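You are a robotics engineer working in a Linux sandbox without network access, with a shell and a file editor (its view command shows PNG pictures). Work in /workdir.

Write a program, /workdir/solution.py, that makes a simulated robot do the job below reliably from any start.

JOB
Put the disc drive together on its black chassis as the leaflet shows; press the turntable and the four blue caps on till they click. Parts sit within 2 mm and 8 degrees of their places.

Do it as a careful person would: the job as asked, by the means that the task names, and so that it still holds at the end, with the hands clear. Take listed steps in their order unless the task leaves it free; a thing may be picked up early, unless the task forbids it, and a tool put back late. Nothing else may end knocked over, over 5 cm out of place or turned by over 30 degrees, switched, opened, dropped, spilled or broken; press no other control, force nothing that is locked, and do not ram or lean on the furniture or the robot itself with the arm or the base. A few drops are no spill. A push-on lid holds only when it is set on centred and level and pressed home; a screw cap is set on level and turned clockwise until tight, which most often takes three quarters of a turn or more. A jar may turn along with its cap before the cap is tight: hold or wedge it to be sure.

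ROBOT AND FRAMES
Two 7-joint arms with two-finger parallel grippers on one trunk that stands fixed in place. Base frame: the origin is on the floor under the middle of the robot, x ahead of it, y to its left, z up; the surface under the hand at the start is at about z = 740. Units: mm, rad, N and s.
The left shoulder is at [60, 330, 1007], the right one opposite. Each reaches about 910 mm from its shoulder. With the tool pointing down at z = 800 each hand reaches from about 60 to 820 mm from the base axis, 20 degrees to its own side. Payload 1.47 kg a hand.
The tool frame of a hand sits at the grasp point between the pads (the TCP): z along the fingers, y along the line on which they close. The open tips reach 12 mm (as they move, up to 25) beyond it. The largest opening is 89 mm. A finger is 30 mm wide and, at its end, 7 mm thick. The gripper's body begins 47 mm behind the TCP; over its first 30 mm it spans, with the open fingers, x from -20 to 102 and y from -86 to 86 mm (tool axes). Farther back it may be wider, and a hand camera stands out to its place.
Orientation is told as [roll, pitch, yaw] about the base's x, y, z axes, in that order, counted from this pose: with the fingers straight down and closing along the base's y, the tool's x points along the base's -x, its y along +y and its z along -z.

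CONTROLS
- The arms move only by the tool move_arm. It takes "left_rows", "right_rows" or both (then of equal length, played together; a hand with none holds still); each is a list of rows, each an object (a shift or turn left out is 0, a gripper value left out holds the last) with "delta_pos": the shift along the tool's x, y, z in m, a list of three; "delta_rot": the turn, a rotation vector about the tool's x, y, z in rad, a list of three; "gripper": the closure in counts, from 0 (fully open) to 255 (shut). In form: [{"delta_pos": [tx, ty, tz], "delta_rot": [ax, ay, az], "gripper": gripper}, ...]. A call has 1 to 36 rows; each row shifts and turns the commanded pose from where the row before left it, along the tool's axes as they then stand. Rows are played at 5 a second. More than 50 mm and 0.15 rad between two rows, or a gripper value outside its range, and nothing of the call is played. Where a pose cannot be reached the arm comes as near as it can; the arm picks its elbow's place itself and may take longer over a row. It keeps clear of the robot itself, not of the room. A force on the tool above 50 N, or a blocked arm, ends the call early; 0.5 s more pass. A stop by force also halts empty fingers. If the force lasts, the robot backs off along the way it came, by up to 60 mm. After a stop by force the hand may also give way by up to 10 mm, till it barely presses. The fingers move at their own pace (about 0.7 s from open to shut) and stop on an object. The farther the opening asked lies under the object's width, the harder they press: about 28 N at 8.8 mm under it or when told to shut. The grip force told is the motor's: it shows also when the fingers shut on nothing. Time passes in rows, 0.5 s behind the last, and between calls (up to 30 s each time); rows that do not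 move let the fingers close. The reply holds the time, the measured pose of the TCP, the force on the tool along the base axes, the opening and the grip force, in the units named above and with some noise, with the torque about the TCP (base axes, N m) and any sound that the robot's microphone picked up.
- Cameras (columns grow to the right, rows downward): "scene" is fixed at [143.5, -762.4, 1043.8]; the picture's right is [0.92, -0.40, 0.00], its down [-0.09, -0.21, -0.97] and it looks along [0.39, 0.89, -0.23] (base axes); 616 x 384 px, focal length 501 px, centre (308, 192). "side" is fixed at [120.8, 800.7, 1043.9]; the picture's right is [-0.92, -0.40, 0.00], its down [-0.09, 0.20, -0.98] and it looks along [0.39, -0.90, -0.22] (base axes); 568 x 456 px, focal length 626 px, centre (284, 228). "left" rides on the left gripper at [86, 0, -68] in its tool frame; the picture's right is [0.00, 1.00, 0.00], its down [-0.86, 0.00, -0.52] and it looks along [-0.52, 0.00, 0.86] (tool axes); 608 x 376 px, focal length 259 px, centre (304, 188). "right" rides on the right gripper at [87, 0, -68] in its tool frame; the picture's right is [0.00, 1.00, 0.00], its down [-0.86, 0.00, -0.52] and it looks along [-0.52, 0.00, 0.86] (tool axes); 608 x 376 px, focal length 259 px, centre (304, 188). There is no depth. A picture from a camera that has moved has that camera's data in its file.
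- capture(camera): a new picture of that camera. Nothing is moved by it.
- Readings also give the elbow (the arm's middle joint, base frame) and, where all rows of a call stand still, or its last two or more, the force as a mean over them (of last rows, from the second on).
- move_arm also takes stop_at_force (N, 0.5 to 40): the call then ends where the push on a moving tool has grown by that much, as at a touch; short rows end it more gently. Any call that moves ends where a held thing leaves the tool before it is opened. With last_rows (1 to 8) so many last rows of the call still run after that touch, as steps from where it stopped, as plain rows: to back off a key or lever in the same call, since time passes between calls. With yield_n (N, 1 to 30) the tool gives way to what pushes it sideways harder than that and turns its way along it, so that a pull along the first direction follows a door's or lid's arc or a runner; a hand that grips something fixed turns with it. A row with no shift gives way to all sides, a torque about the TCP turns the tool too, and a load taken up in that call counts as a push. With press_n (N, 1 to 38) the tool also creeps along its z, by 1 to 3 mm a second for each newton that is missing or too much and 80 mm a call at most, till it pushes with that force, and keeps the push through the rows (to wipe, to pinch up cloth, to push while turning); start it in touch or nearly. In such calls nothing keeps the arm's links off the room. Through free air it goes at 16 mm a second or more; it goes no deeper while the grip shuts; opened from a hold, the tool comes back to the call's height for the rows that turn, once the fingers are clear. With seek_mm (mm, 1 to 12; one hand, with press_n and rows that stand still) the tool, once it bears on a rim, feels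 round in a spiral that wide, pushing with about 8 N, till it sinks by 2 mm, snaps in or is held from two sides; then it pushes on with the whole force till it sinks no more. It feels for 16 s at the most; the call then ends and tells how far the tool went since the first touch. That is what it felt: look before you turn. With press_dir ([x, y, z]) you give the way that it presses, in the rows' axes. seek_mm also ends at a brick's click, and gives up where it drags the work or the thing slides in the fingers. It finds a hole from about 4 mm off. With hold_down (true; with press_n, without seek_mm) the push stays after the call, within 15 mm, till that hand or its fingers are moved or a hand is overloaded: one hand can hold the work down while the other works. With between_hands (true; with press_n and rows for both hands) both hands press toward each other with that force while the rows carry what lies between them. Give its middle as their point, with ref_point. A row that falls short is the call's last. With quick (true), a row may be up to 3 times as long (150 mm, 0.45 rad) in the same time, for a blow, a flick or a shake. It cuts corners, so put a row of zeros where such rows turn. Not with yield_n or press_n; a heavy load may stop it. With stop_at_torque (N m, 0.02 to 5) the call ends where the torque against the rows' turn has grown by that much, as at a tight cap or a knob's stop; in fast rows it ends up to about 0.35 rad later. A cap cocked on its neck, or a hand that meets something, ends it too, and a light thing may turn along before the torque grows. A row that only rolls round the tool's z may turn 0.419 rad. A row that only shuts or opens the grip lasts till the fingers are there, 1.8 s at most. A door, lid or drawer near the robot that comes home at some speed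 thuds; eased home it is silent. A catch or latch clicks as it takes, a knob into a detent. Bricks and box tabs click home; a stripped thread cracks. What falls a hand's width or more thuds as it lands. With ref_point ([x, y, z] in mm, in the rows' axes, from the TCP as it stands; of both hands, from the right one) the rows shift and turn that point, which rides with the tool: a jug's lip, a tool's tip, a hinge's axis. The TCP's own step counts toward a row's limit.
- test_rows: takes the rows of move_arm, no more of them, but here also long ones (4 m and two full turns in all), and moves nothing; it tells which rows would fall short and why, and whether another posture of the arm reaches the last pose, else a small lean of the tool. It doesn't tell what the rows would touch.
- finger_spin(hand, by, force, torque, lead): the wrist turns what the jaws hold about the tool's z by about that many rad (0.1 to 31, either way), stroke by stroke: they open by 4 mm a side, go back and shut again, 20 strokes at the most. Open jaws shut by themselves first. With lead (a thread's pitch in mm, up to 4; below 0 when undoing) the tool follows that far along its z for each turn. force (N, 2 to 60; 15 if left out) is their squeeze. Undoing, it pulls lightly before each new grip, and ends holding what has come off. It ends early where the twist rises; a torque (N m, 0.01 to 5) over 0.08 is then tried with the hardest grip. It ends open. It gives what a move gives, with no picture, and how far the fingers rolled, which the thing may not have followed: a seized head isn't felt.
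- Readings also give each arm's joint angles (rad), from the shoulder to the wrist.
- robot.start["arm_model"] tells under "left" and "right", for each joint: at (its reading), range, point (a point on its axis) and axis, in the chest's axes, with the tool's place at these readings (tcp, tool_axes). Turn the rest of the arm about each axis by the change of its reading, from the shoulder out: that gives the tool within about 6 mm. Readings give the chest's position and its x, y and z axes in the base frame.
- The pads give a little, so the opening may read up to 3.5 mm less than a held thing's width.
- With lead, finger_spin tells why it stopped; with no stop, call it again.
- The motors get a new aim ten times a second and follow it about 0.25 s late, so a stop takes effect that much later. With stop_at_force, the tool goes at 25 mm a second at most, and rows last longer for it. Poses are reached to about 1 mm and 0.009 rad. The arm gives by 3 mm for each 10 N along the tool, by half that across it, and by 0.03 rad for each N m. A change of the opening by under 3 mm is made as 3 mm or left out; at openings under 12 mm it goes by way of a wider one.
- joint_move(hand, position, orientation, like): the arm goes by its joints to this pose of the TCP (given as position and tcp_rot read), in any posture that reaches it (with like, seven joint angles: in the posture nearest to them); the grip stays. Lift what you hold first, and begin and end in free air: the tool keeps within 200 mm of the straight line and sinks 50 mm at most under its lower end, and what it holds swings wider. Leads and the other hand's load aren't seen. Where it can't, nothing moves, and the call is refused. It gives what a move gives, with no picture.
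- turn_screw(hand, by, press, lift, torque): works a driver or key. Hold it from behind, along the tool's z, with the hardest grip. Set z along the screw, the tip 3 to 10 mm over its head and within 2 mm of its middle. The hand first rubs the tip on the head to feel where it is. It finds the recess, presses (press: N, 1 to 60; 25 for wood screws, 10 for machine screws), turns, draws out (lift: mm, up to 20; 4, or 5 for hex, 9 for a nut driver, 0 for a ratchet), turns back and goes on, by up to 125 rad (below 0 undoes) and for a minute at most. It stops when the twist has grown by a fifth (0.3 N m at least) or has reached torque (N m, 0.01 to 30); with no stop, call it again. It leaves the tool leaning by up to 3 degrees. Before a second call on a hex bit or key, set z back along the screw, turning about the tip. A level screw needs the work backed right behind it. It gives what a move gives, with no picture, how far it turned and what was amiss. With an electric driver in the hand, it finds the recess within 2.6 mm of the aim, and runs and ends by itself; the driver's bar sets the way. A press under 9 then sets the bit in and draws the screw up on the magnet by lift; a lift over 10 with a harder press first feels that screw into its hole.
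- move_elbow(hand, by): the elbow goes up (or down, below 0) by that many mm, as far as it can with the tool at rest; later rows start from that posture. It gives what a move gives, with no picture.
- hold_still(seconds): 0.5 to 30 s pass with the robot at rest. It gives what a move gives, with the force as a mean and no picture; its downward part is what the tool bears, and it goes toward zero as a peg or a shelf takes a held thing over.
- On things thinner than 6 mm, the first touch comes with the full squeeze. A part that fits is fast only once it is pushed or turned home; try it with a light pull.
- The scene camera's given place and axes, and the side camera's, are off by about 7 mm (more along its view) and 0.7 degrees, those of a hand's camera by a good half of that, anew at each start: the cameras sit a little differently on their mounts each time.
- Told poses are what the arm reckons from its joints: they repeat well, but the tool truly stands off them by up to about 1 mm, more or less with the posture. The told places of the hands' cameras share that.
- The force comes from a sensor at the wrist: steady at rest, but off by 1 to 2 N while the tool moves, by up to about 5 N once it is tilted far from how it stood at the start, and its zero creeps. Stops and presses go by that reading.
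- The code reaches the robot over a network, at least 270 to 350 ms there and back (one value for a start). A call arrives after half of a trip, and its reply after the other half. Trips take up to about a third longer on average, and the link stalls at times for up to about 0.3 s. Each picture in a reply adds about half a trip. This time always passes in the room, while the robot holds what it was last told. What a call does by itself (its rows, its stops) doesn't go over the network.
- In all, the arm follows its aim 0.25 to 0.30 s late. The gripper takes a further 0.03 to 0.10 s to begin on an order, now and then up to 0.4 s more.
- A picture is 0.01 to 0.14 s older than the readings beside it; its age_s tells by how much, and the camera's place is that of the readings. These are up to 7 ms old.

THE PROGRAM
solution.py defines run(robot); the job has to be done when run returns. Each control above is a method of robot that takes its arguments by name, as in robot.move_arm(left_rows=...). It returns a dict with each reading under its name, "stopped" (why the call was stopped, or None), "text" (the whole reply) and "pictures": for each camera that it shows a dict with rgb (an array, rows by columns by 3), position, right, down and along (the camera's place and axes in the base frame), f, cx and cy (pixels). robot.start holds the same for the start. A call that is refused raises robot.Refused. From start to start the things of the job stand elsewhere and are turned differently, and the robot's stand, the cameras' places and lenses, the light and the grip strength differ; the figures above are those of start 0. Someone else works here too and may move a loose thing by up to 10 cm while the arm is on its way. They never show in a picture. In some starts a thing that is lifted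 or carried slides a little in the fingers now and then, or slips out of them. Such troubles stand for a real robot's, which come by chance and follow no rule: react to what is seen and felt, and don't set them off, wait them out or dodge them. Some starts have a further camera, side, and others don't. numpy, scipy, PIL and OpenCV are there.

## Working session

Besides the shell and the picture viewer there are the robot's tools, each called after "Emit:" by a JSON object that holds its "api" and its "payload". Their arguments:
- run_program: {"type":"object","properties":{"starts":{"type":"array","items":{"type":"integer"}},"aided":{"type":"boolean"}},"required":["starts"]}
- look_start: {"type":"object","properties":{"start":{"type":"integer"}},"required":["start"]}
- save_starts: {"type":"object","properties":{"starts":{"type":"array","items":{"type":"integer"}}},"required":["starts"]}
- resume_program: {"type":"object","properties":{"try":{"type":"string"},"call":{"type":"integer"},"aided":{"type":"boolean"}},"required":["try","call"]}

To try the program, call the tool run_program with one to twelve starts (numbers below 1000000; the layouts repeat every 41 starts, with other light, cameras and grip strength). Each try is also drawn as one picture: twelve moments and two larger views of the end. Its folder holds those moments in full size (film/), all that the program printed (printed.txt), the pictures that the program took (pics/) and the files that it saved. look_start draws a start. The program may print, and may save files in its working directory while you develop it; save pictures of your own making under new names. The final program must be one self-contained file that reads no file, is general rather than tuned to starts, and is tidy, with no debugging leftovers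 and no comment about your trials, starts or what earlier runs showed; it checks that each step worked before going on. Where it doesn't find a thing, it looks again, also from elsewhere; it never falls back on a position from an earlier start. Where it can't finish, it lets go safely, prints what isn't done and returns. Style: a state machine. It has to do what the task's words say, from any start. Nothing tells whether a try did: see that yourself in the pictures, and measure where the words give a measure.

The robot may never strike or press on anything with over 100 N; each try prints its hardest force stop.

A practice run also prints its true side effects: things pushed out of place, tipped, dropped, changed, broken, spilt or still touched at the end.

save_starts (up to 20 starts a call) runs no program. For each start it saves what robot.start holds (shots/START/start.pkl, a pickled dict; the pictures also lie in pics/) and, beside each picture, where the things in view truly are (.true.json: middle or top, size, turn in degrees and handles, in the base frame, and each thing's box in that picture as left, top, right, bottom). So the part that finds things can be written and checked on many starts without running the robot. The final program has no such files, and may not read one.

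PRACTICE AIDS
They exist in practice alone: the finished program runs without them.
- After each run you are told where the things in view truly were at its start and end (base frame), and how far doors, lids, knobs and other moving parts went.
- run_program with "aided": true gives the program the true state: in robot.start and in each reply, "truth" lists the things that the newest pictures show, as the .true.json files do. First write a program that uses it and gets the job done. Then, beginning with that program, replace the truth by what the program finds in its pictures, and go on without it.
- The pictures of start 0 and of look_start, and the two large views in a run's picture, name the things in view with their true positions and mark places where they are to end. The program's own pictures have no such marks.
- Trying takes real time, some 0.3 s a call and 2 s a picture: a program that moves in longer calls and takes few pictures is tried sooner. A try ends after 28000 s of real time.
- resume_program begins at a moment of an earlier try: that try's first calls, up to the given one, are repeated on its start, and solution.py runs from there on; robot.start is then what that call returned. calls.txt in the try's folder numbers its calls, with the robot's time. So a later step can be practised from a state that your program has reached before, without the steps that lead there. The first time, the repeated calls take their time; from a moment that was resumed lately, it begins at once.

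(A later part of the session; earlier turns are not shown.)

Emit:
{"api": "run_program", "payload": {"starts": [428,430,432,433,434,437,440,443,444,446,447,450]}}

```text
start 428: the program ran to its end; ended at 1203 s after 765 calls; force stops 0; side effects: none; picture: runs/026_start428/film.png
truly, at the start (base frame, mm): rubber damper middle [457.0, 317.0, 754.0], turned 19.0 degrees; rubber damper middle [442.0, -47.0, 754.0], turned 94.0 degrees; rubber damper middle [686.0, 52.0, 754.0], turned -171.0 degrees; rubber damper middle [705.0, -14.0, 747.0], turned 91.0 degrees; steel deck middle [564.0, 221.0, 765.0], turned -115.0 degrees; spindle motor middle [680.0, -192.0, 760.0], turned -107.0 degrees; feed motor middle [486.0, -68.0, 757.0], turned 154.0 degrees; small gear middle [461.0, -310.0, 754.0], turned -178.0 degrees; large gear middle [449.0, -358.0, 751.0], turned 161.0 degrees; laser sled middle [388.0, -69.0, 756.0], turned -155.0 degrees; retaining cap middle [375.0, -349.0, 746.0], turned -136.0 degrees; retaining cap middle [394.0, -167.0, 754.0], turned -84.0 degrees; retaining cap middle [638.0, -183.0, 754.0], turned 136.0 degrees; retaining cap middle [548.0, -261.0, 754.0], turned 136.0 degrees; turntable middle [553.0, -150.0, 754.0], turned 35.0 degrees; green antistatic board middle [541.0, 0.0, 747.0], turned -90.0 degrees
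truly, at the end (base frame, mm): rubber damper middle [627.0, -53.0, 758.0], turned -9.0 degrees; rubber damper middle [627.0, 57.0, 758.0], turned 119.0 degrees; rubber damper middle [545.0, 57.0, 758.0], turned -166.0 degrees; rubber damper middle [545.0, -52.0, 758.0], turned 138.0 degrees; steel deck middle [586.0, 2.0, 774.0], turned -90.0 degrees; spindle motor middle [590.0, 36.0, 778.0], turned -80.0 degrees; feed motor middle [556.0, 30.0, 775.0], turned 157.0 degrees; small gear middle [553.0, 12.0, 779.0], turned -148.0 degrees; large gear middle [557.0, -10.0, 779.0], turned -147.0 degrees; laser sled middle [591.0, -20.0, 776.0], turned -90.0 degrees; retaining cap middle [627.0, -53.0, 772.0], turned -77.0 degrees; retaining cap middle [627.0, 57.0, 772.0], turned -86.0 degrees; retaining cap middle [545.0, -53.0, 772.0], turned 158.0 degrees; retaining cap middle [545.0, 57.0, 772.0], turned 177.0 degrees; turntable middle [590.0, 36.0, 788.0], turned 48.0 degrees; yellow duster middle [585.0, -564.0, 762.0], its own corners [[638.0, -509.0, 741.0], [683.0, -594.0, 743.0], [553.0, -532.0, 792.0], [533.0, -489.0, 741.0]], 20% lying open
The drive is assembled.

start 430: the program ran to its end; ended at 1158 s after 752 calls; force stops 0; side effects: none; picture: runs/026_start430/film.png
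truly, at the start (base frame, mm): rubber damper middle [596.0, 54.0, 754.0], turned 110.0 degrees; rubber damper middle [494.0, 265.0, 754.0], turned 106.0 degrees; rubber damper middle [528.0, 59.0, 754.0], turned -92.0 degrees; rubber damper middle [599.0, 188.0, 754.0], turned -105.0 degrees; steel deck middle [721.0, 265.0, 764.0], turned -164.0 degrees; spindle motor middle [771.0, -122.0, 760.0], turned -34.0 degrees; feed motor middle [528.0, -324.0, 757.0], turned 56.0 degrees; small gear middle [518.0, 119.0, 754.0], turned 57.0 degrees; large gear middle [507.0, -135.0, 754.0], turned 5.0 degrees; laser sled middle [774.0, -331.0, 756.0], turned 123.0 degrees; retaining cap middle [729.0, 126.0, 754.0], turned 52.0 degrees; retaining cap middle [475.0, -215.0, 746.0], turned 37.0 degrees; retaining cap middle [476.0, -359.0, 746.0], turned -155.0 degrees; retaining cap middle [704.0, -129.0, 754.0], turned -116.0 degrees; turntable middle [774.0, -246.0, 754.0], turned 112.0 degrees; green antistatic board middle [641.0, 0.0, 747.0], turned -90.0 degrees
truly, at the end (base frame, mm): rubber damper middle [642.0, 54.0, 758.0], turned -159.0 degrees; rubber damper middle [724.0, -57.0, 758.0], turned 103.0 degrees; rubber damper middle [725.0, 54.0, 758.0], turned -90.0 degrees; rubber damper middle [642.0, -56.0, 758.0], turned -19.0 degrees; steel deck middle [683.0, -1.0, 774.0], turned -90.0 degrees; spindle motor middle [687.0, 33.0, 778.0], turned -15.0 degrees; feed motor middle [653.0, 27.0, 775.0], turned 88.0 degrees; small gear middle [650.0, 9.0, 779.0], turned 33.0 degrees; large gear middle [654.0, -13.0, 779.0], turned -9.0 degrees; laser sled middle [686.0, -23.0, 776.0], turned -90.0 degrees; retaining cap middle [642.0, 54.0, 772.0], turned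 50.0 degrees; retaining cap middle [724.0, -56.0, 772.0], turned -69.0 degrees; retaining cap middle [724.0, 54.0, 772.0], turned -53.0 degrees; retaining cap middle [642.0, -56.0, 772.0], turned -103.0 degrees; turntable middle [687.0, 33.0, 788.0], turned 140.0 degrees; yellow duster middle [685.0, -565.0, 762.0], its own corners [[738.0, -509.0, 741.0], [783.0, -594.0, 743.0], [653.0, -532.0, 792.0], [633.0, -489.0, 741.0]], 20% lying open
Trying again: the damper is not where it was.
The drive is assembled.

start 432: the program ran to its end; ended at 1327 s after 859 calls; force stops 0; side effects: none; picture: runs/026_start432/film.png
truly, at the start (base frame, mm): rubber damper middle [709.0, 65.0, 746.0], turned 29.0 degrees; rubber damper middle [555.0, 292.0, 754.0], turned 27.0 degrees; rubber damper middle [479.0, 260.0, 754.0], turned 42.0 degrees; rubber damper middle [440.0, 9.0, 754.0], turned -132.0 degrees; steel deck middle [627.0, 179.0, 765.0], turned -118.0 degrees; spindle motor middle [518.0, -198.0, 760.0], turned 13.0 degrees; feed motor middle [418.0, -364.0, 749.0], turned -14.0 degrees; small gear middle [657.0, -184.0, 754.0], turned 80.0 degrees; large gear middle [450.0, -124.0, 754.0], turned 121.0 degrees; laser sled middle [370.0, -244.0, 753.0], turned 83.0 degrees; retaining cap middle [408.0, -146.0, 754.0], turned -108.0 degrees; retaining cap middle [502.0, -322.0, 754.0], turned -46.0 degrees; retaining cap middle [677.0, -328.0, 754.0], turned 59.0 degrees; retaining cap middle [465.0, -183.0, 754.0], turned -102.0 degrees; turntable middle [532.0, -250.0, 754.0], turned 57.0 degrees; yellow duster middle [585.0, -564.0, 762.0], its own corners [[638.0, -508.0, 741.0], [683.0, -594.0, 743.0], [553.0, -532.0, 792.0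], [533.0, -489.0, 741.0]], 20% lying open
truly, at the end (base frame, mm): rubber damper middle [542.0, -56.0, 758.0], turned 51.0 degrees; rubber damper middle [625.0, 54.0, 758.0], turned -10.0 degrees; rubber damper middle [624.0, -56.0, 758.0], turned 25.0 degrees; rubber damper middle [543.0, 54.0, 758.0], turned -111.0 degrees; steel deck middle [584.0, -1.0, 774.0], turned -90.0 degrees; spindle motor middle [588.0, 33.0, 778.0], turned 33.0 degrees; feed motor middle [553.0, 27.0, 775.0], turned 18.0 degrees; small gear middle [551.0, 10.0, 779.0], turned 106.0 degrees; large gear middle [555.0, -13.0, 779.0], turned 129.0 degrees; laser sled middle [588.0, -22.0, 776.0], turned 90.0 degrees; retaining cap middle [625.0, -56.0, 772.0], turned -109.0 degrees; retaining cap middle [543.0, 54.0, 772.0], turned -4.0 degrees; retaining cap middle [543.0, -56.0, 772.0], turned 90.0 degrees; retaining cap middle [625.0, 54.0, 772.0], turned -90.0 degrees; turntable middle [588.0, 33.0, 788.0], turned 76.0 degrees; yellow duster middle [585.0, -564.0, 762.0], its own corners [[638.0, -508.0, 741.0], [683.0, -594.0, 743.0], [553.0, -532.0, 792.0], [533.0, -489.0, 741.0]], 20% lying open
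Trying again: the damper slid in the fingers.
Trying again: the feed motor is not where it was.
Trying again: stopped in row 6 (right hand): the held thing left the tool; the commanded pose is now the measured one.
The drive is assembled.

start 433: the program ran to its end; ended at 1176 s after 752 calls; force stops 0; side effects: none; picture: runs/026_start433/film.png
truly, at the start (base frame, mm): rubber damper middle [340.0, 107.0, 754.0], turned 51.0 degrees; rubber damper middle [362.0, 261.0, 754.0], turned -136.0 degrees; rubber damper middle [423.0, 200.0, 754.0], turned 61.0 degrees; rubber damper middle [389.0, 308.0, 754.0], turned -76.0 degrees; steel deck middle [574.0, 223.0, 765.0], turned 64.0 degrees; spindle motor middle [490.0, -62.0, 760.0], turned 7.0 degrees; feed motor middle [322.0, -202.0, 749.0], turned 75.0 degrees; small gear middle [343.0, -263.0, 754.0], turned 87.0 degrees; large gear middle [634.0, -220.0, 754.0], turned 77.0 degrees; laser sled middle [606.0, -90.0, 756.0], turned 178.0 degrees; retaining cap middle [662.0, 39.0, 746.0], turned -5.0 degrees; retaining cap middle [535.0, -145.0, 754.0], turned -116.0 degrees; retaining cap middle [324.0, -126.0, 746.0], turned -102.0 degrees; retaining cap middle [474.0, -110.0, 754.0], turned 114.0 degrees; turntable middle [414.0, -33.0, 754.0], turned -43.0 degrees; green antistatic board middle [491.0, 50.0, 747.0], turned -90.0 degrees
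truly, at the end (base frame, mm): rubber damper middle [494.0, 109.0, 758.0], turned 65.0 degrees; rubber damper middle [575.0, -1.0, 758.0], turned -156.0 degrees; rubber damper middle [493.0, -1.0, 758.0], turned 66.0 degrees; rubber damper middle [575.0, 109.0, 758.0], turned -79.0 degrees; steel deck middle [535.0, 54.0, 774.0], turned -90.0 degrees; spindle motor middle [538.0, 88.0, 778.0], turned 20.0 degrees; feed motor middle [504.0, 82.0, 775.0], turned 90.0 degrees; small gear middle [502.0, 65.0, 779.0], turned 115.0 degrees; large gear middle [505.0, 42.0, 779.0], turned 107.0 degrees; laser sled middle [538.0, 32.0, 776.0], turned 90.0 degrees; retaining cap middle [493.0, -1.0, 772.0], turned -49.0 degrees; retaining cap middle [493.0, 109.0, 772.0], turned -92.0 degrees; retaining cap middle [575.0, -1.0, 772.0], turned -23.0 degrees; retaining cap middle [575.0, 109.0, 772.0], turned 125.0 degrees; turntable middle [538.0, 88.0, 788.0], turned -40.0 degrees; yellow duster middle [535.0, -514.0, 762.0], its own corners [[588.0, -459.0, 741.0], [633.0, -544.0, 743.0], [503.0, -482.0, 792.0], [483.0, -439.0, 741.0]], 20% lying open
Trying again: the damper is not where it was.
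The drive is assembled.

start 434: the program ran to its end; ended at 1376 s after 895 calls; force stops 0; side effects: none; picture: runs/026_start434/film.png
truly, at the start (base frame, mm): rubber damper middle [455.0, 187.0, 754.0], turned 59.0 degrees; rubber damper middle [689.0, 185.0, 754.0], turned -174.0 degrees; rubber damper middle [441.0, -132.0, 754.0], turned -6.0 degrees; rubber damper middle [587.0, 7.0, 754.0], turned 134.0 degrees; steel deck middle [704.0, 75.0, 762.0], turned 105.0 degrees; spindle motor middle [722.0, -325.0, 760.0], turned -62.0 degrees; feed motor middle [743.0, -272.0, 757.0], turned -178.0 degrees; small gear middle [607.0, -323.0, 754.0], turned 142.0 degrees; large gear middle [477.0, -232.0, 754.0], turned 28.0 degrees; laser sled middle [482.0, -301.0, 756.0], turned -96.0 degrees; retaining cap middle [515.0, -259.0, 754.0], turned -47.0 degrees; retaining cap middle [437.0, 52.0, 754.0], turned 20.0 degrees; retaining cap middle [558.0, -323.0, 754.0], turned -113.0 degrees; retaining cap middle [420.0, -271.0, 746.0], turned 148.0 degrees; turntable middle [676.0, -432.0, 754.0], turned -73.0 degrees; green antistatic board middle [591.0, -100.0, 747.0], turned -90.0 degrees
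truly, at the end (base frame, mm): rubber damper middle [675.0, -154.0, 758.0], turned 20.0 degrees; rubber damper middle [594.0, -44.0, 758.0], turned 163.0 degrees; rubber damper middle [675.0, -44.0, 758.0], turned -17.0 degrees; rubber damper middle [593.0, -154.0, 758.0], turned 32.0 degrees; steel deck middle [634.0, -99.0, 774.0], turned -90.0 degrees; spindle motor middle [637.0, -65.0, 778.0], turned -28.0 degrees; feed motor middle [603.0, -71.0, 775.0], turned 142.0 degrees; small gear middle [601.0, -89.0, 779.0], turned 158.0 degrees; large gear middle [604.0, -111.0, 779.0], turned 37.0 degrees; laser sled middle [638.0, -121.0, 776.0], turned -90.0 degrees; retaining cap middle [675.0, -44.0, 772.0], turned -29.0 degrees; retaining cap middle [593.0, -154.0, 772.0], turned -6.0 degrees; retaining cap middle [593.0, -44.0, 772.0], turned -86.0 degrees; retaining cap middle [675.0, -154.0, 772.0], turned -156.0 degrees; turntable middle [637.0, -65.0, 788.0], turned -38.0 degrees; yellow duster middle [635.0, -665.0, 762.0], its own corners [[688.0, -609.0, 741.0], [733.0, -694.0, 743.0], [603.0, -632.0, 792.0], [583.0, -589.0, 741.0]], 20% lying open
Trying again: the damper is not where it was.
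Trying again: the damper slid in the fingers.
Trying again: no damper is in sight.
Trying again: the deck slid in the fingers.
The drive is assembled.

start 437: the program ran to its end; ended at 1569 s after 962 calls; force stops 0; side effects: none; picture: runs/026_start437/film.png
truly, at the start (base frame, mm): rubber damper middle [623.0, 116.0, 754.0], turned 105.0 degrees; rubber damper middle [507.0, 146.0, 754.0], turned -54.0 degrees; rubber damper middle [437.0, 65.0, 754.0], turned 126.0 degrees; rubber damper middle [430.0, 27.0, 754.0], turned -90.0 degrees; steel deck middle [428.0, 264.0, 758.0], turned 28.0 degrees; spindle motor middle [400.0, -39.0, 760.0], turned 97.0 degrees; feed motor middle [715.0, -246.0, 748.0], turned -89.0 degrees; small gear middle [401.0, 127.0, 754.0], turned -177.0 degrees; large gear middle [482.0, -97.0, 754.0], turned 178.0 degrees; laser sled middle [394.0, -237.0, 756.0], turned -120.0 degrees; retaining cap middle [465.0, 110.0, 754.0], turned 127.0 degrees; retaining cap middle [481.0, -234.0, 754.0], turned -77.0 degrees; retaining cap middle [706.0, -208.0, 747.0], turned 95.0 degrees; retaining cap middle [691.0, -128.0, 754.0], turned -135.0 degrees; turntable middle [679.0, -330.0, 755.0], turned -114.0 degrees; green antistatic board middle [541.0, 0.0, 747.0], turned -90.0 degrees
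truly, at the end (base frame, mm): rubber damper middle [545.0, -59.0, 758.0], turned 90.0 degrees; rubber damper middle [543.0, 51.0, 758.0], turned -50.0 degrees; rubber damper middle [627.0, -57.0, 758.0], turned 136.0 degrees; rubber damper middle [625.0, 53.0, 758.0], turned -67.0 degrees; steel deck middle [585.0, -3.0, 774.0], turned -89.0 degrees; spindle motor middle [588.0, 31.0, 778.0], turned 89.0 degrees; feed motor middle [554.0, 25.0, 775.0], turned -116.0 degrees; small gear middle [552.0, 7.0, 779.0], turned -177.0 degrees; large gear middle [556.0, -16.0, 779.0], turned -173.0 degrees; laser sled middle [590.0, -24.0, 776.0], turned -89.0 degrees; retaining cap middle [545.0, -59.0, 772.0], turned 110.0 degrees; retaining cap middle [627.0, -57.0, 772.0], turned -59.0 degrees; retaining cap middle [625.0, 53.0, 772.0], turned -170.0 degrees; retaining cap middle [543.0, 51.0, 772.0], turned -102.0 degrees; turntable middle [588.0, 31.0, 788.0], turned -82.0 degrees; yellow duster middle [585.0, -564.0, 762.0], its own corners [[638.0, -509.0, 741.0], [683.0, -594.0, 743.0], [553.0, -532.0, 792.0], [533.0, -489.0, 741.0]], 20% lying open
Trying again: the deck is not where it was.
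Trying again: stopped in row 11 (left hand): the held thing left the tool; the commanded pose is now the measured one.
Trying again: the small gear slid in the fingers.
Trying again: no cap is in sight.
The drive is assembled.

start 440: the program ran to its end; ended at 1238 s after 794 calls; force stops 0; side effects: none; picture: runs/026_start440/film.png
truly, at the start (base frame, mm): rubber damper middle [578.0, 358.0, 754.0], turned -149.0 degrees; rubber damper middle [488.0, 223.0, 754.0], turned -166.0 degrees; rubber damper middle [398.0, 359.0, 754.0], turned -152.0 degrees; rubber damper middle [457.0, 55.0, 754.0], turned -134.0 degrees; steel deck middle [636.0, 242.0, 764.0], turned -19.0 degrees; spindle motor middle [502.0, -124.0, 760.0], turned 91.0 degrees; feed motor middle [496.0, -187.0, 757.0], turned -16.0 degrees; small gear middle [704.0, 110.0, 750.0], turned -33.0 degrees; large gear middle [388.0, 60.0, 754.0], turned 128.0 degrees; laser sled middle [599.0, -306.0, 755.0], turned 111.0 degrees; retaining cap middle [528.0, -278.0, 754.0], turned 91.0 degrees; retaining cap middle [399.0, -251.0, 754.0], turned 55.0 degrees; retaining cap middle [694.0, -234.0, 754.0], turned 153.0 degrees; retaining cap middle [459.0, -16.0, 754.0], turned -91.0 degrees; turntable middle [439.0, -194.0, 754.0], turned -105.0 degrees; green antistatic board middle [541.0, 50.0, 747.0], turned -90.0 degrees
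truly, at the end (base frame, mm): rubber damper middle [542.0, -5.0, 758.0], turned -179.0 degrees; rubber damper middle [623.0, 104.0, 758.0], turned -168.0 degrees; rubber damper middle [624.0, -6.0, 758.0], turned 175.0 degrees; rubber damper middle [541.0, 104.0, 758.0], turned -118.0 degrees; steel deck middle [583.0, 49.0, 774.0], turned -90.0 degrees; spindle motor middle [586.0, 83.0, 778.0], turned 112.0 degrees; feed motor middle [552.0, 77.0, 775.0], turned 12.0 degrees; small gear middle [550.0, 60.0, 779.0], turned -27.0 degrees; large gear middle [554.0, 37.0, 779.0], turned 107.0 degrees; laser sled middle [587.0, 26.0, 776.0], turned 90.0 degrees; retaining cap middle [624.0, 105.0, 772.0], turned 115.0 degrees; retaining cap middle [624.0, -5.0, 772.0], turned 67.0 degrees; retaining cap middle [542.0, -6.0, 772.0], turned 176.0 degrees; retaining cap middle [542.0, 104.0, 772.0], turned -77.0 degrees; turntable middle [586.0, 83.0, 788.0], turned -81.0 degrees; yellow duster middle [585.0, -514.0, 762.0], its own corners [[638.0, -459.0, 741.0], [683.0, -544.0, 743.0], [553.0, -482.0, 792.0], [533.0, -439.0, 741.0]], 20% lying open
The drive is assembled.

start 443: the program ran to its end; ended at 1434 s after 907 calls; force stops 0; side effects: none; picture: runs/026_start443/film.png
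truly, at the start (base frame, mm): rubber damper middle [418.0, 208.0, 754.0], turned -9.0 degrees; rubber damper middle [491.0, 78.0, 754.0], turned 56.0 degrees; rubber damper middle [483.0, 146.0, 754.0], turned 38.0 degrees; rubber damper middle [373.0, 406.0, 746.0], turned -24.0 degrees; steel deck middle [547.0, 335.0, 764.0], turned -95.0 degrees; spindle motor middle [450.0, -263.0, 756.0], turned 138.0 degrees; feed motor middle [686.0, 48.0, 757.0], turned -56.0 degrees; small gear middle [505.0, -86.0, 754.0], turned 123.0 degrees; large gear middle [381.0, -147.0, 753.0], turned -86.0 degrees; laser sled middle [690.0, -190.0, 756.0], turned -135.0 degrees; retaining cap middle [641.0, 223.0, 754.0], turned 77.0 degrees; retaining cap middle [438.0, 179.0, 754.0], turned -85.0 degrees; retaining cap middle [452.0, 63.0, 754.0], turned -154.0 degrees; retaining cap middle [483.0, -142.0, 754.0], turned -137.0 degrees; turntable middle [669.0, -99.0, 754.0], turned 122.0 degrees; green antistatic board middle [541.0, 100.0, 747.0], turned -90.0 degrees
truly, at the end (base frame, mm): rubber damper middle [545.0, 154.0, 758.0], turned -37.0 degrees; rubber damper middle [627.0, 154.0, 758.0], turned 69.0 degrees; rubber damper middle [544.0, 44.0, 758.0], turned 24.0 degrees; rubber damper middle [626.0, 43.0, 758.0], turned -59.0 degrees; steel deck middle [586.0, 99.0, 774.0], turned -90.0 degrees; spindle motor middle [590.0, 133.0, 778.0], turned 172.0 degrees; feed motor middle [555.0, 127.0, 775.0], turned -89.0 degrees; small gear middle [553.0, 109.0, 779.0], turned 146.0 degrees; large gear middle [557.0, 87.0, 779.0], turned -100.0 degrees; laser sled middle [590.0, 77.0, 776.0], turned -91.0 degrees; retaining cap middle [545.0, 154.0, 772.0],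 turned 72.0 degrees; retaining cap middle [626.0, 44.0, 772.0], turned -86.0 degrees; retaining cap middle [627.0, 154.0, 772.0], turned -139.0 degrees; retaining cap middle [544.0, 44.0, 772.0], turned -128.0 degrees; turntable middle [590.0, 133.0, 788.0], turned 150.0 degrees; yellow duster middle [585.0, -464.0, 762.0], its own corners [[638.0, -409.0, 741.0], [683.0, -494.0, 743.0], [553.0, -432.0, 792.0], [533.0, -389.0, 741.0]], 20% lying open
Trying again: the damper is not where it was.
Trying again: the damper slid in the fingers.
Trying again: the feed motor is not where it was.
The drive is assembled.

start 444: the program ran to its end; ended at 1312 s after 802 calls; force stops 0; side effects: none; picture: runs/026_start444/film.png
truly, at the start (base frame, mm): rubber damper middle [373.0, 328.0, 746.0], turned -20.0 degrees; rubber damper middle [687.0, 149.0, 754.0], turned 8.0 degrees; rubber damper middle [416.0, 308.0, 754.0], turned -74.0 degrees; rubber damper middle [455.0, -14.0, 754.0], turned 113.0 degrees; steel deck middle [607.0, 271.0, 765.0], turned -135.0 degrees; spindle motor middle [706.0, -102.0, 757.0], turned -27.0 degrees; feed motor middle [484.0, -68.0, 757.0], turned -65.0 degrees; small gear middle [450.0, -248.0, 754.0], turned 126.0 degrees; large gear middle [429.0, 52.0, 754.0], turned -109.0 degrees; laser sled middle [703.0, -169.0, 753.0], turned 147.0 degrees; retaining cap middle [407.0, -289.0, 754.0], turned 60.0 degrees; retaining cap middle [496.0, -162.0, 754.0], turned -90.0 degrees; retaining cap middle [662.0, -101.0, 754.0], turned -105.0 degrees; retaining cap middle [487.0, -247.0, 754.0], turned 2.0 degrees; turntable middle [432.0, -105.0, 754.0], turned -18.0 degrees; green antistatic board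 middle [541.0, 50.0, 747.0], turned -90.0 degrees
truly, at the end (base frame, mm): rubber damper middle [626.0, -4.0, 758.0], turned -58.0 degrees; rubber damper middle [544.0, -4.0, 758.0], turned 35.0 degrees; rubber damper middle [627.0, 106.0, 758.0], turned -89.0 degrees; rubber damper middle [545.0, 107.0, 758.0], turned 128.0 degrees; steel deck middle [585.0, 51.0, 774.0], turned -90.0 degrees; spindle motor middle [589.0, 85.0, 778.0], turned 16.0 degrees; feed motor middle [555.0, 80.0, 775.0], turned -48.0 degrees; small gear middle [552.0, 62.0, 779.0], turned 136.0 degrees; large gear middle [556.0, 40.0, 779.0], turned -118.0 degrees; laser sled middle [589.0, 29.0, 776.0], turned 89.0 degrees; retaining cap middle [626.0, -4.0, 772.0], turned 83.0 degrees; retaining cap middle [544.0, 107.0, 772.0], turned -74.0 degrees; retaining cap middle [544.0, -3.0, 772.0], turned -95.0 degrees; retaining cap middle [626.0, 106.0, 772.0], turned 30.0 degrees; turntable middle [589.0, 85.0, 788.0], turned -15.0 degrees; yellow duster middle [585.0, -514.0, 762.0], its own corners [[638.0, -459.0, 741.0], [683.0, -544.0, 743.0], [553.0, -482.0, 792.0], [533.0, -439.0, 741.0]], 20% lying open
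Trying again: the spindle motor is not where it was.
The drive is assembled.

start 446: the program ran to its end; ended at 1302 s after 800 calls; force stops 0; side effects: none; picture: runs/026_start446/film.png
truly, at the start (base frame, mm): rubber damper middle [589.0, 84.0, 754.0], turned 43.0 degrees; rubber damper middle [521.0, 170.0, 754.0], turned 134.0 degrees; rubber damper middle [504.0, 209.0, 754.0], turned 114.0 degrees; rubber damper middle [804.0, 119.0, 746.0], turned -70.0 degrees; steel deck middle [666.0, 224.0, 764.0], turned 154.0 degrees; spindle motor middle [552.0, -356.0, 760.0], turned -121.0 degrees; feed motor middle [772.0, -230.0, 757.0], turned -170.0 degrees; small gear middle [471.0, -164.0, 746.0], turned -19.0 degrees; large gear middle [779.0, -299.0, 754.0], turned 117.0 degrees; laser sled middle [729.0, -272.0, 756.0], turned -30.0 degrees; retaining cap middle [788.0, -20.0, 754.0], turned 146.0 degrees; retaining cap middle [600.0, -387.0, 754.0], turned -80.0 degrees; retaining cap middle [730.0, -173.0, 754.0], turned 6.0 degrees; retaining cap middle [663.0, -362.0, 754.0], turned -143.0 degrees; turntable middle [736.0, -403.0, 753.0], turned -13.0 degrees; yellow duster middle [685.0, -614.0, 762.0], its own corners [[738.0, -558.0, 741.0], [783.0, -644.0, 743.0], [653.0, -582.0, 792.0], [633.0, -539.0, 741.0]], 20% lying open
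truly, at the end (base frame, mm): rubber damper middle [643.0, 7.0, 758.0], turned 32.0 degrees; rubber damper middle [726.0, 7.0, 758.0], turned 119.0 degrees; rubber damper middle [726.0, -103.0, 758.0], turned 71.0 degrees; rubber damper middle [644.0, -103.0, 758.0], turned -112.0 degrees; steel deck middle [685.0, -48.0, 774.0], turned -90.0 degrees; spindle motor middle [689.0, -15.0, 778.0], turned -89.0 degrees; feed motor middle [654.0, -21.0, 775.0], turned -76.0 degrees; small gear middle [652.0, -38.0, 779.0], turned 51.0 degrees; large gear middle [656.0, -60.0, 779.0], turned 128.0 degrees; laser sled middle [690.0, -70.0, 776.0], turned 90.0 degrees; retaining cap middle [644.0, -103.0, 772.0], turned 139.0 degrees; retaining cap middle [726.0, -103.0, 772.0], turned -50.0 degrees; retaining cap middle [644.0, 7.0, 772.0], turned 24.0 degrees; retaining cap middle [726.0, 7.0, 772.0], turned -113.0 degrees; turntable middle [689.0, -15.0, 788.0], turned 40.0 degrees; yellow duster middle [685.0, -614.0, 762.0], its own corners [[738.0, -558.0, 741.0], [783.0, -644.0, 743.0], [653.0, -582.0, 792.0], [633.0, -539.0, 741.0]], 20% lying open
Trying again: the fingers missed the feed motor.
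The drive is assembled.

start 447: the program ran to its end; ended at 1102 s after 701 calls; force stops 0; side effects: none; picture: runs/026_start447/film.png
truly, at the start (base frame, mm): rubber damper middle [614.0, 219.0, 754.0], turned 54.0 degrees; rubber damper middle [529.0, 330.0, 754.0], turned -13.0 degrees; rubber damper middle [500.0, -106.0, 754.0], turned 16.0 degrees; rubber damper middle [612.0, 292.0, 754.0], turned -76.0 degrees; steel deck middle [720.0, 198.0, 765.0], turned 47.0 degrees; spindle motor middle [515.0, -4.0, 760.0], turned -180.0 degrees; feed motor middle [575.0, -35.0, 757.0], turned -167.0 degrees; small gear middle [794.0, 66.0, 754.0], turned 152.0 degrees; large gear middle [574.0, 21.0, 754.0], turned 121.0 degrees; laser sled middle [739.0, -340.0, 756.0], turned -124.0 degrees; retaining cap middle [807.0, 17.0, 746.0], turned -43.0 degrees; retaining cap middle [587.0, -86.0, 754.0], turned 81.0 degrees; retaining cap middle [471.0, 58.0, 746.0], turned 13.0 degrees; retaining cap middle [784.0, -91.0, 754.0], turned 112.0 degrees; turntable middle [643.0, -302.0, 754.0], turned -89.0 degrees; green antistatic board middle [641.0, 0.0, 747.0], turned -90.0 degrees
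truly, at the end (base frame, mm): rubber damper middle [646.0, 54.0, 758.0], turned 36.0 degrees; rubber damper middle [727.0, -57.0, 758.0], turned -32.0 degrees; rubber damper middle [644.0, -56.0, 758.0], turned 18.0 degrees; rubber damper middle [728.0, 53.0, 758.0], turned -79.0 degrees; steel deck middle [686.0, -2.0, 774.0], turned -91.0 degrees; spindle motor middle [690.0, 32.0, 778.0], turned 177.0 degrees; feed motor middle [655.0, 26.0, 775.0], turned -163.0 degrees; small gear middle [654.0, 9.0, 779.0], turned 98.0 degrees; large gear middle [657.0, -13.0, 779.0], turned 123.0 degrees; laser sled middle [690.0, -23.0, 776.0], turned -90.0 degrees; retaining cap middle [645.0, 54.0, 772.0], turned 33.0 degrees; retaining cap middle [727.0, 53.0, 772.0], turned 107.0 degrees; retaining cap middle [726.0, -57.0, 772.0], turned -133.0 degrees; retaining cap middle [644.0, -56.0, 772.0], turned 76.0 degrees; turntable middle [690.0, 32.0, 788.0], turned -65.0 degrees; yellow duster middle [685.0, -565.0, 762.0], its own corners [[738.0, -509.0, 741.0], [783.0, -594.0, 743.0], [653.0, -532.0, 792.0], [633.0, -489.0, 741.0]], 20% lying open
The drive is assembled.

start 450: the program ran to its end; ended at 1335 s after 821 calls; force stops 0; side effects: none; picture: runs/026_start450/film.png
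truly, at the start (base frame, mm): rubber damper middle [348.0, 18.0, 754.0], turned 124.0 degrees; rubber damper middle [439.0, 101.0, 754.0], turned 76.0 degrees; rubber damper middle [351.0, 195.0, 754.0], turned 38.0 degrees; rubber damper middle [384.0, -140.0, 754.0], turned 3.0 degrees; steel deck middle [452.0, 251.0, 758.0], turned 169.0 degrees; spindle motor middle [440.0, -218.0, 760.0], turned 63.0 degrees; feed motor middle [662.0, -93.0, 748.0], turned 100.0 degrees; small gear middle [486.0, 11.0, 754.0], turned -151.0 degrees; large gear middle [373.0, -264.0, 754.0], turned -38.0 degrees; laser sled middle [328.0, -339.0, 754.0], turned -178.0 degrees; retaining cap middle [531.0, -421.0, 754.0], turned 36.0 degrees; retaining cap middle [444.0, -92.0, 754.0], turned -111.0 degrees; retaining cap middle [385.0, -38.0, 754.0], turned 118.0 degrees; retaining cap middle [326.0, -179.0, 746.0], turned 179.0 degrees; turntable middle [447.0, -304.0, 754.0], turned -173.0 degrees; green antistatic board middle [491.0, -100.0, 747.0], turned -90.0 degrees
truly, at the end (base frame, mm): rubber damper middle [575.0, -43.0, 758.0], turned 138.0 degrees; rubber damper middle [493.0, -43.0, 758.0], turned 66.0 degrees; rubber damper middle [575.0, -153.0, 758.0], turned -12.0 degrees; rubber damper middle [493.0, -153.0, 758.0], turned 19.0 degrees; steel deck middle [534.0, -98.0, 774.0], turned -90.0 degrees; spindle motor middle [538.0, -64.0, 778.0], turned 62.0 degrees; feed motor middle [503.0, -70.0, 775.0], turned 22.0 degrees; small gear middle [501.0, -87.0, 779.0], turned -160.0 degrees; large gear middle [505.0, -110.0, 779.0], turned -24.0 degrees; laser sled middle [538.0, -119.0, 776.0], turned -90.0 degrees; retaining cap middle [493.0, -153.0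, 772.0], turned 75.0 degrees; retaining cap middle [493.0, -43.0, 772.0], turned -96.0 degrees; retaining cap middle [575.0, -43.0, 772.0], turned 104.0 degrees; retaining cap middle [575.0, -153.0, 772.0], turned -97.0 degrees; turntable middle [538.0, -64.0, 788.0], turned -153.0 degrees; yellow duster middle [535.0, -664.0, 762.0], its own corners [[588.0, -609.0, 741.0], [633.0, -694.0, 743.0], [503.0, -632.0, 792.0], [483.0, -589.0, 741.0]], 20% lying open
Trying again: the damper is not where it was.
The drive is assembled.
```

```bash
cd /workdir
cmp solution.py runs/026_start450/solution.py && cmp solution.py runs/025_start411/solution.py && echo "solution.py is the version that was tried"
echo "--- leftovers / file use:"; grep -nE "truth|open\(|pickle|imread|imwrite|time\.sleep|TODO|debug|batch|layout" solution.py
echo "--- prints:"; grep -n "print(" solution.py
echo "--- what the 24 tries printed:"
for p in "left the tool" "slid in the fingers" "not where it was" "is in sight" "fingers missed" "did not come up" "The drive is assembled" "Not done"; do echo "$p: $(cat runs/02[56]_*/printed.txt | grep -c "$p") times in $(grep -l "$p" runs/02[56]_*/printed.txt | wc -l) tries"; done
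```

```text
solution.py is the version that was tried
--- leftovers / file use:
--- prints:
1375:                print(f"Trying again: {mishap}.")
1724:        print(f"Not done: {', '.join(missing)}." if missing else "The drive is assembled.")
--- what the 24 tries printed:
left the tool: 9 times in 7 tries
slid in the fingers: 13 times in 8 tries
not where it was: 13 times in 12 tries
is in sight: 2 times in 2 tries
fingers missed: 1 times in 1 tries
did not come up: 1 times in 1 tries
The drive is assembled: 24 times in 24 tries
Not done: 0 times in 0 tries
```

View /workdir/runs/026_start437/film.png

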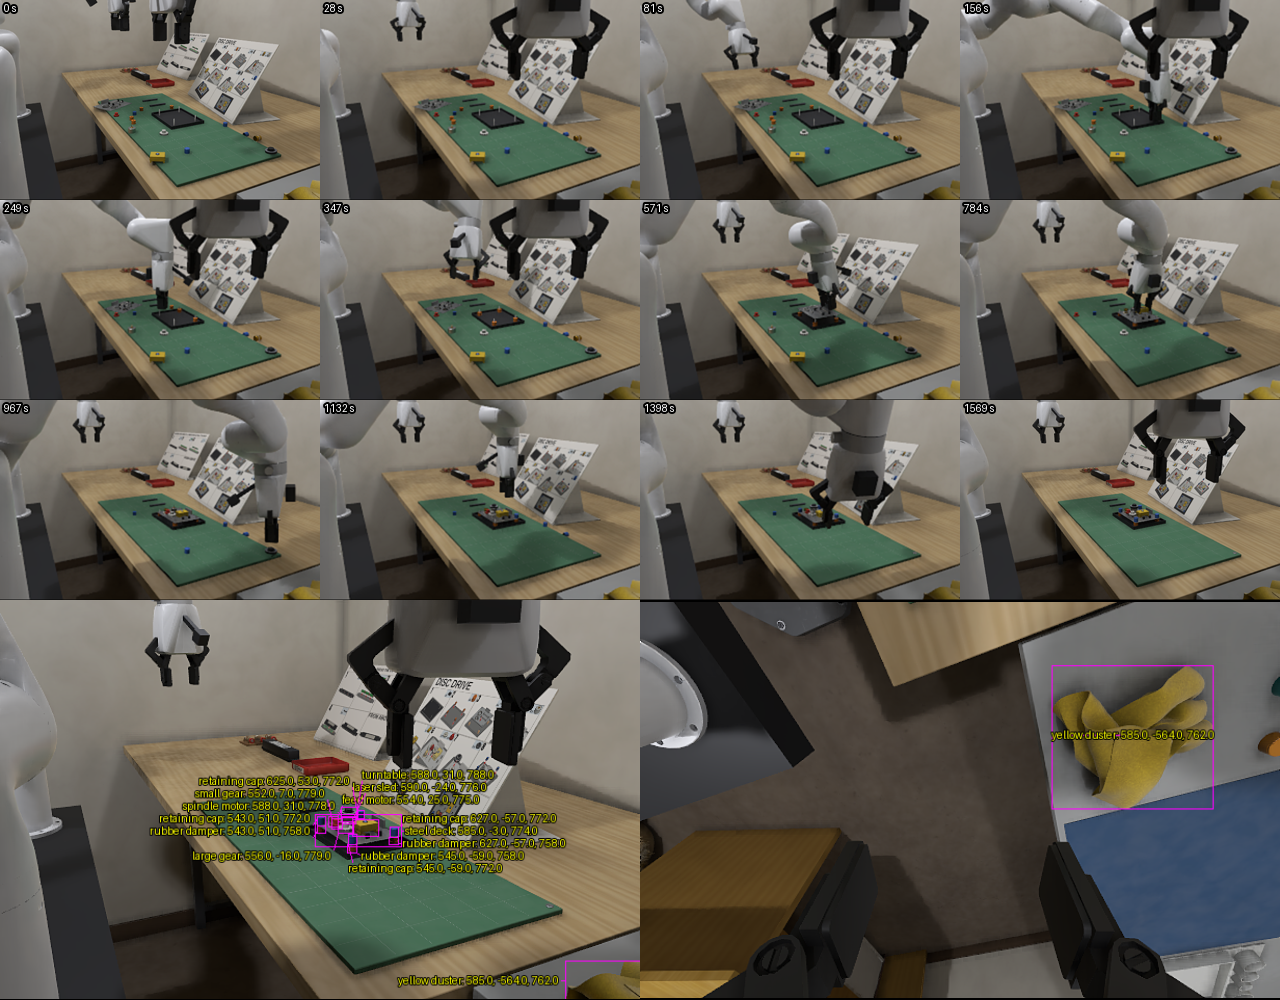

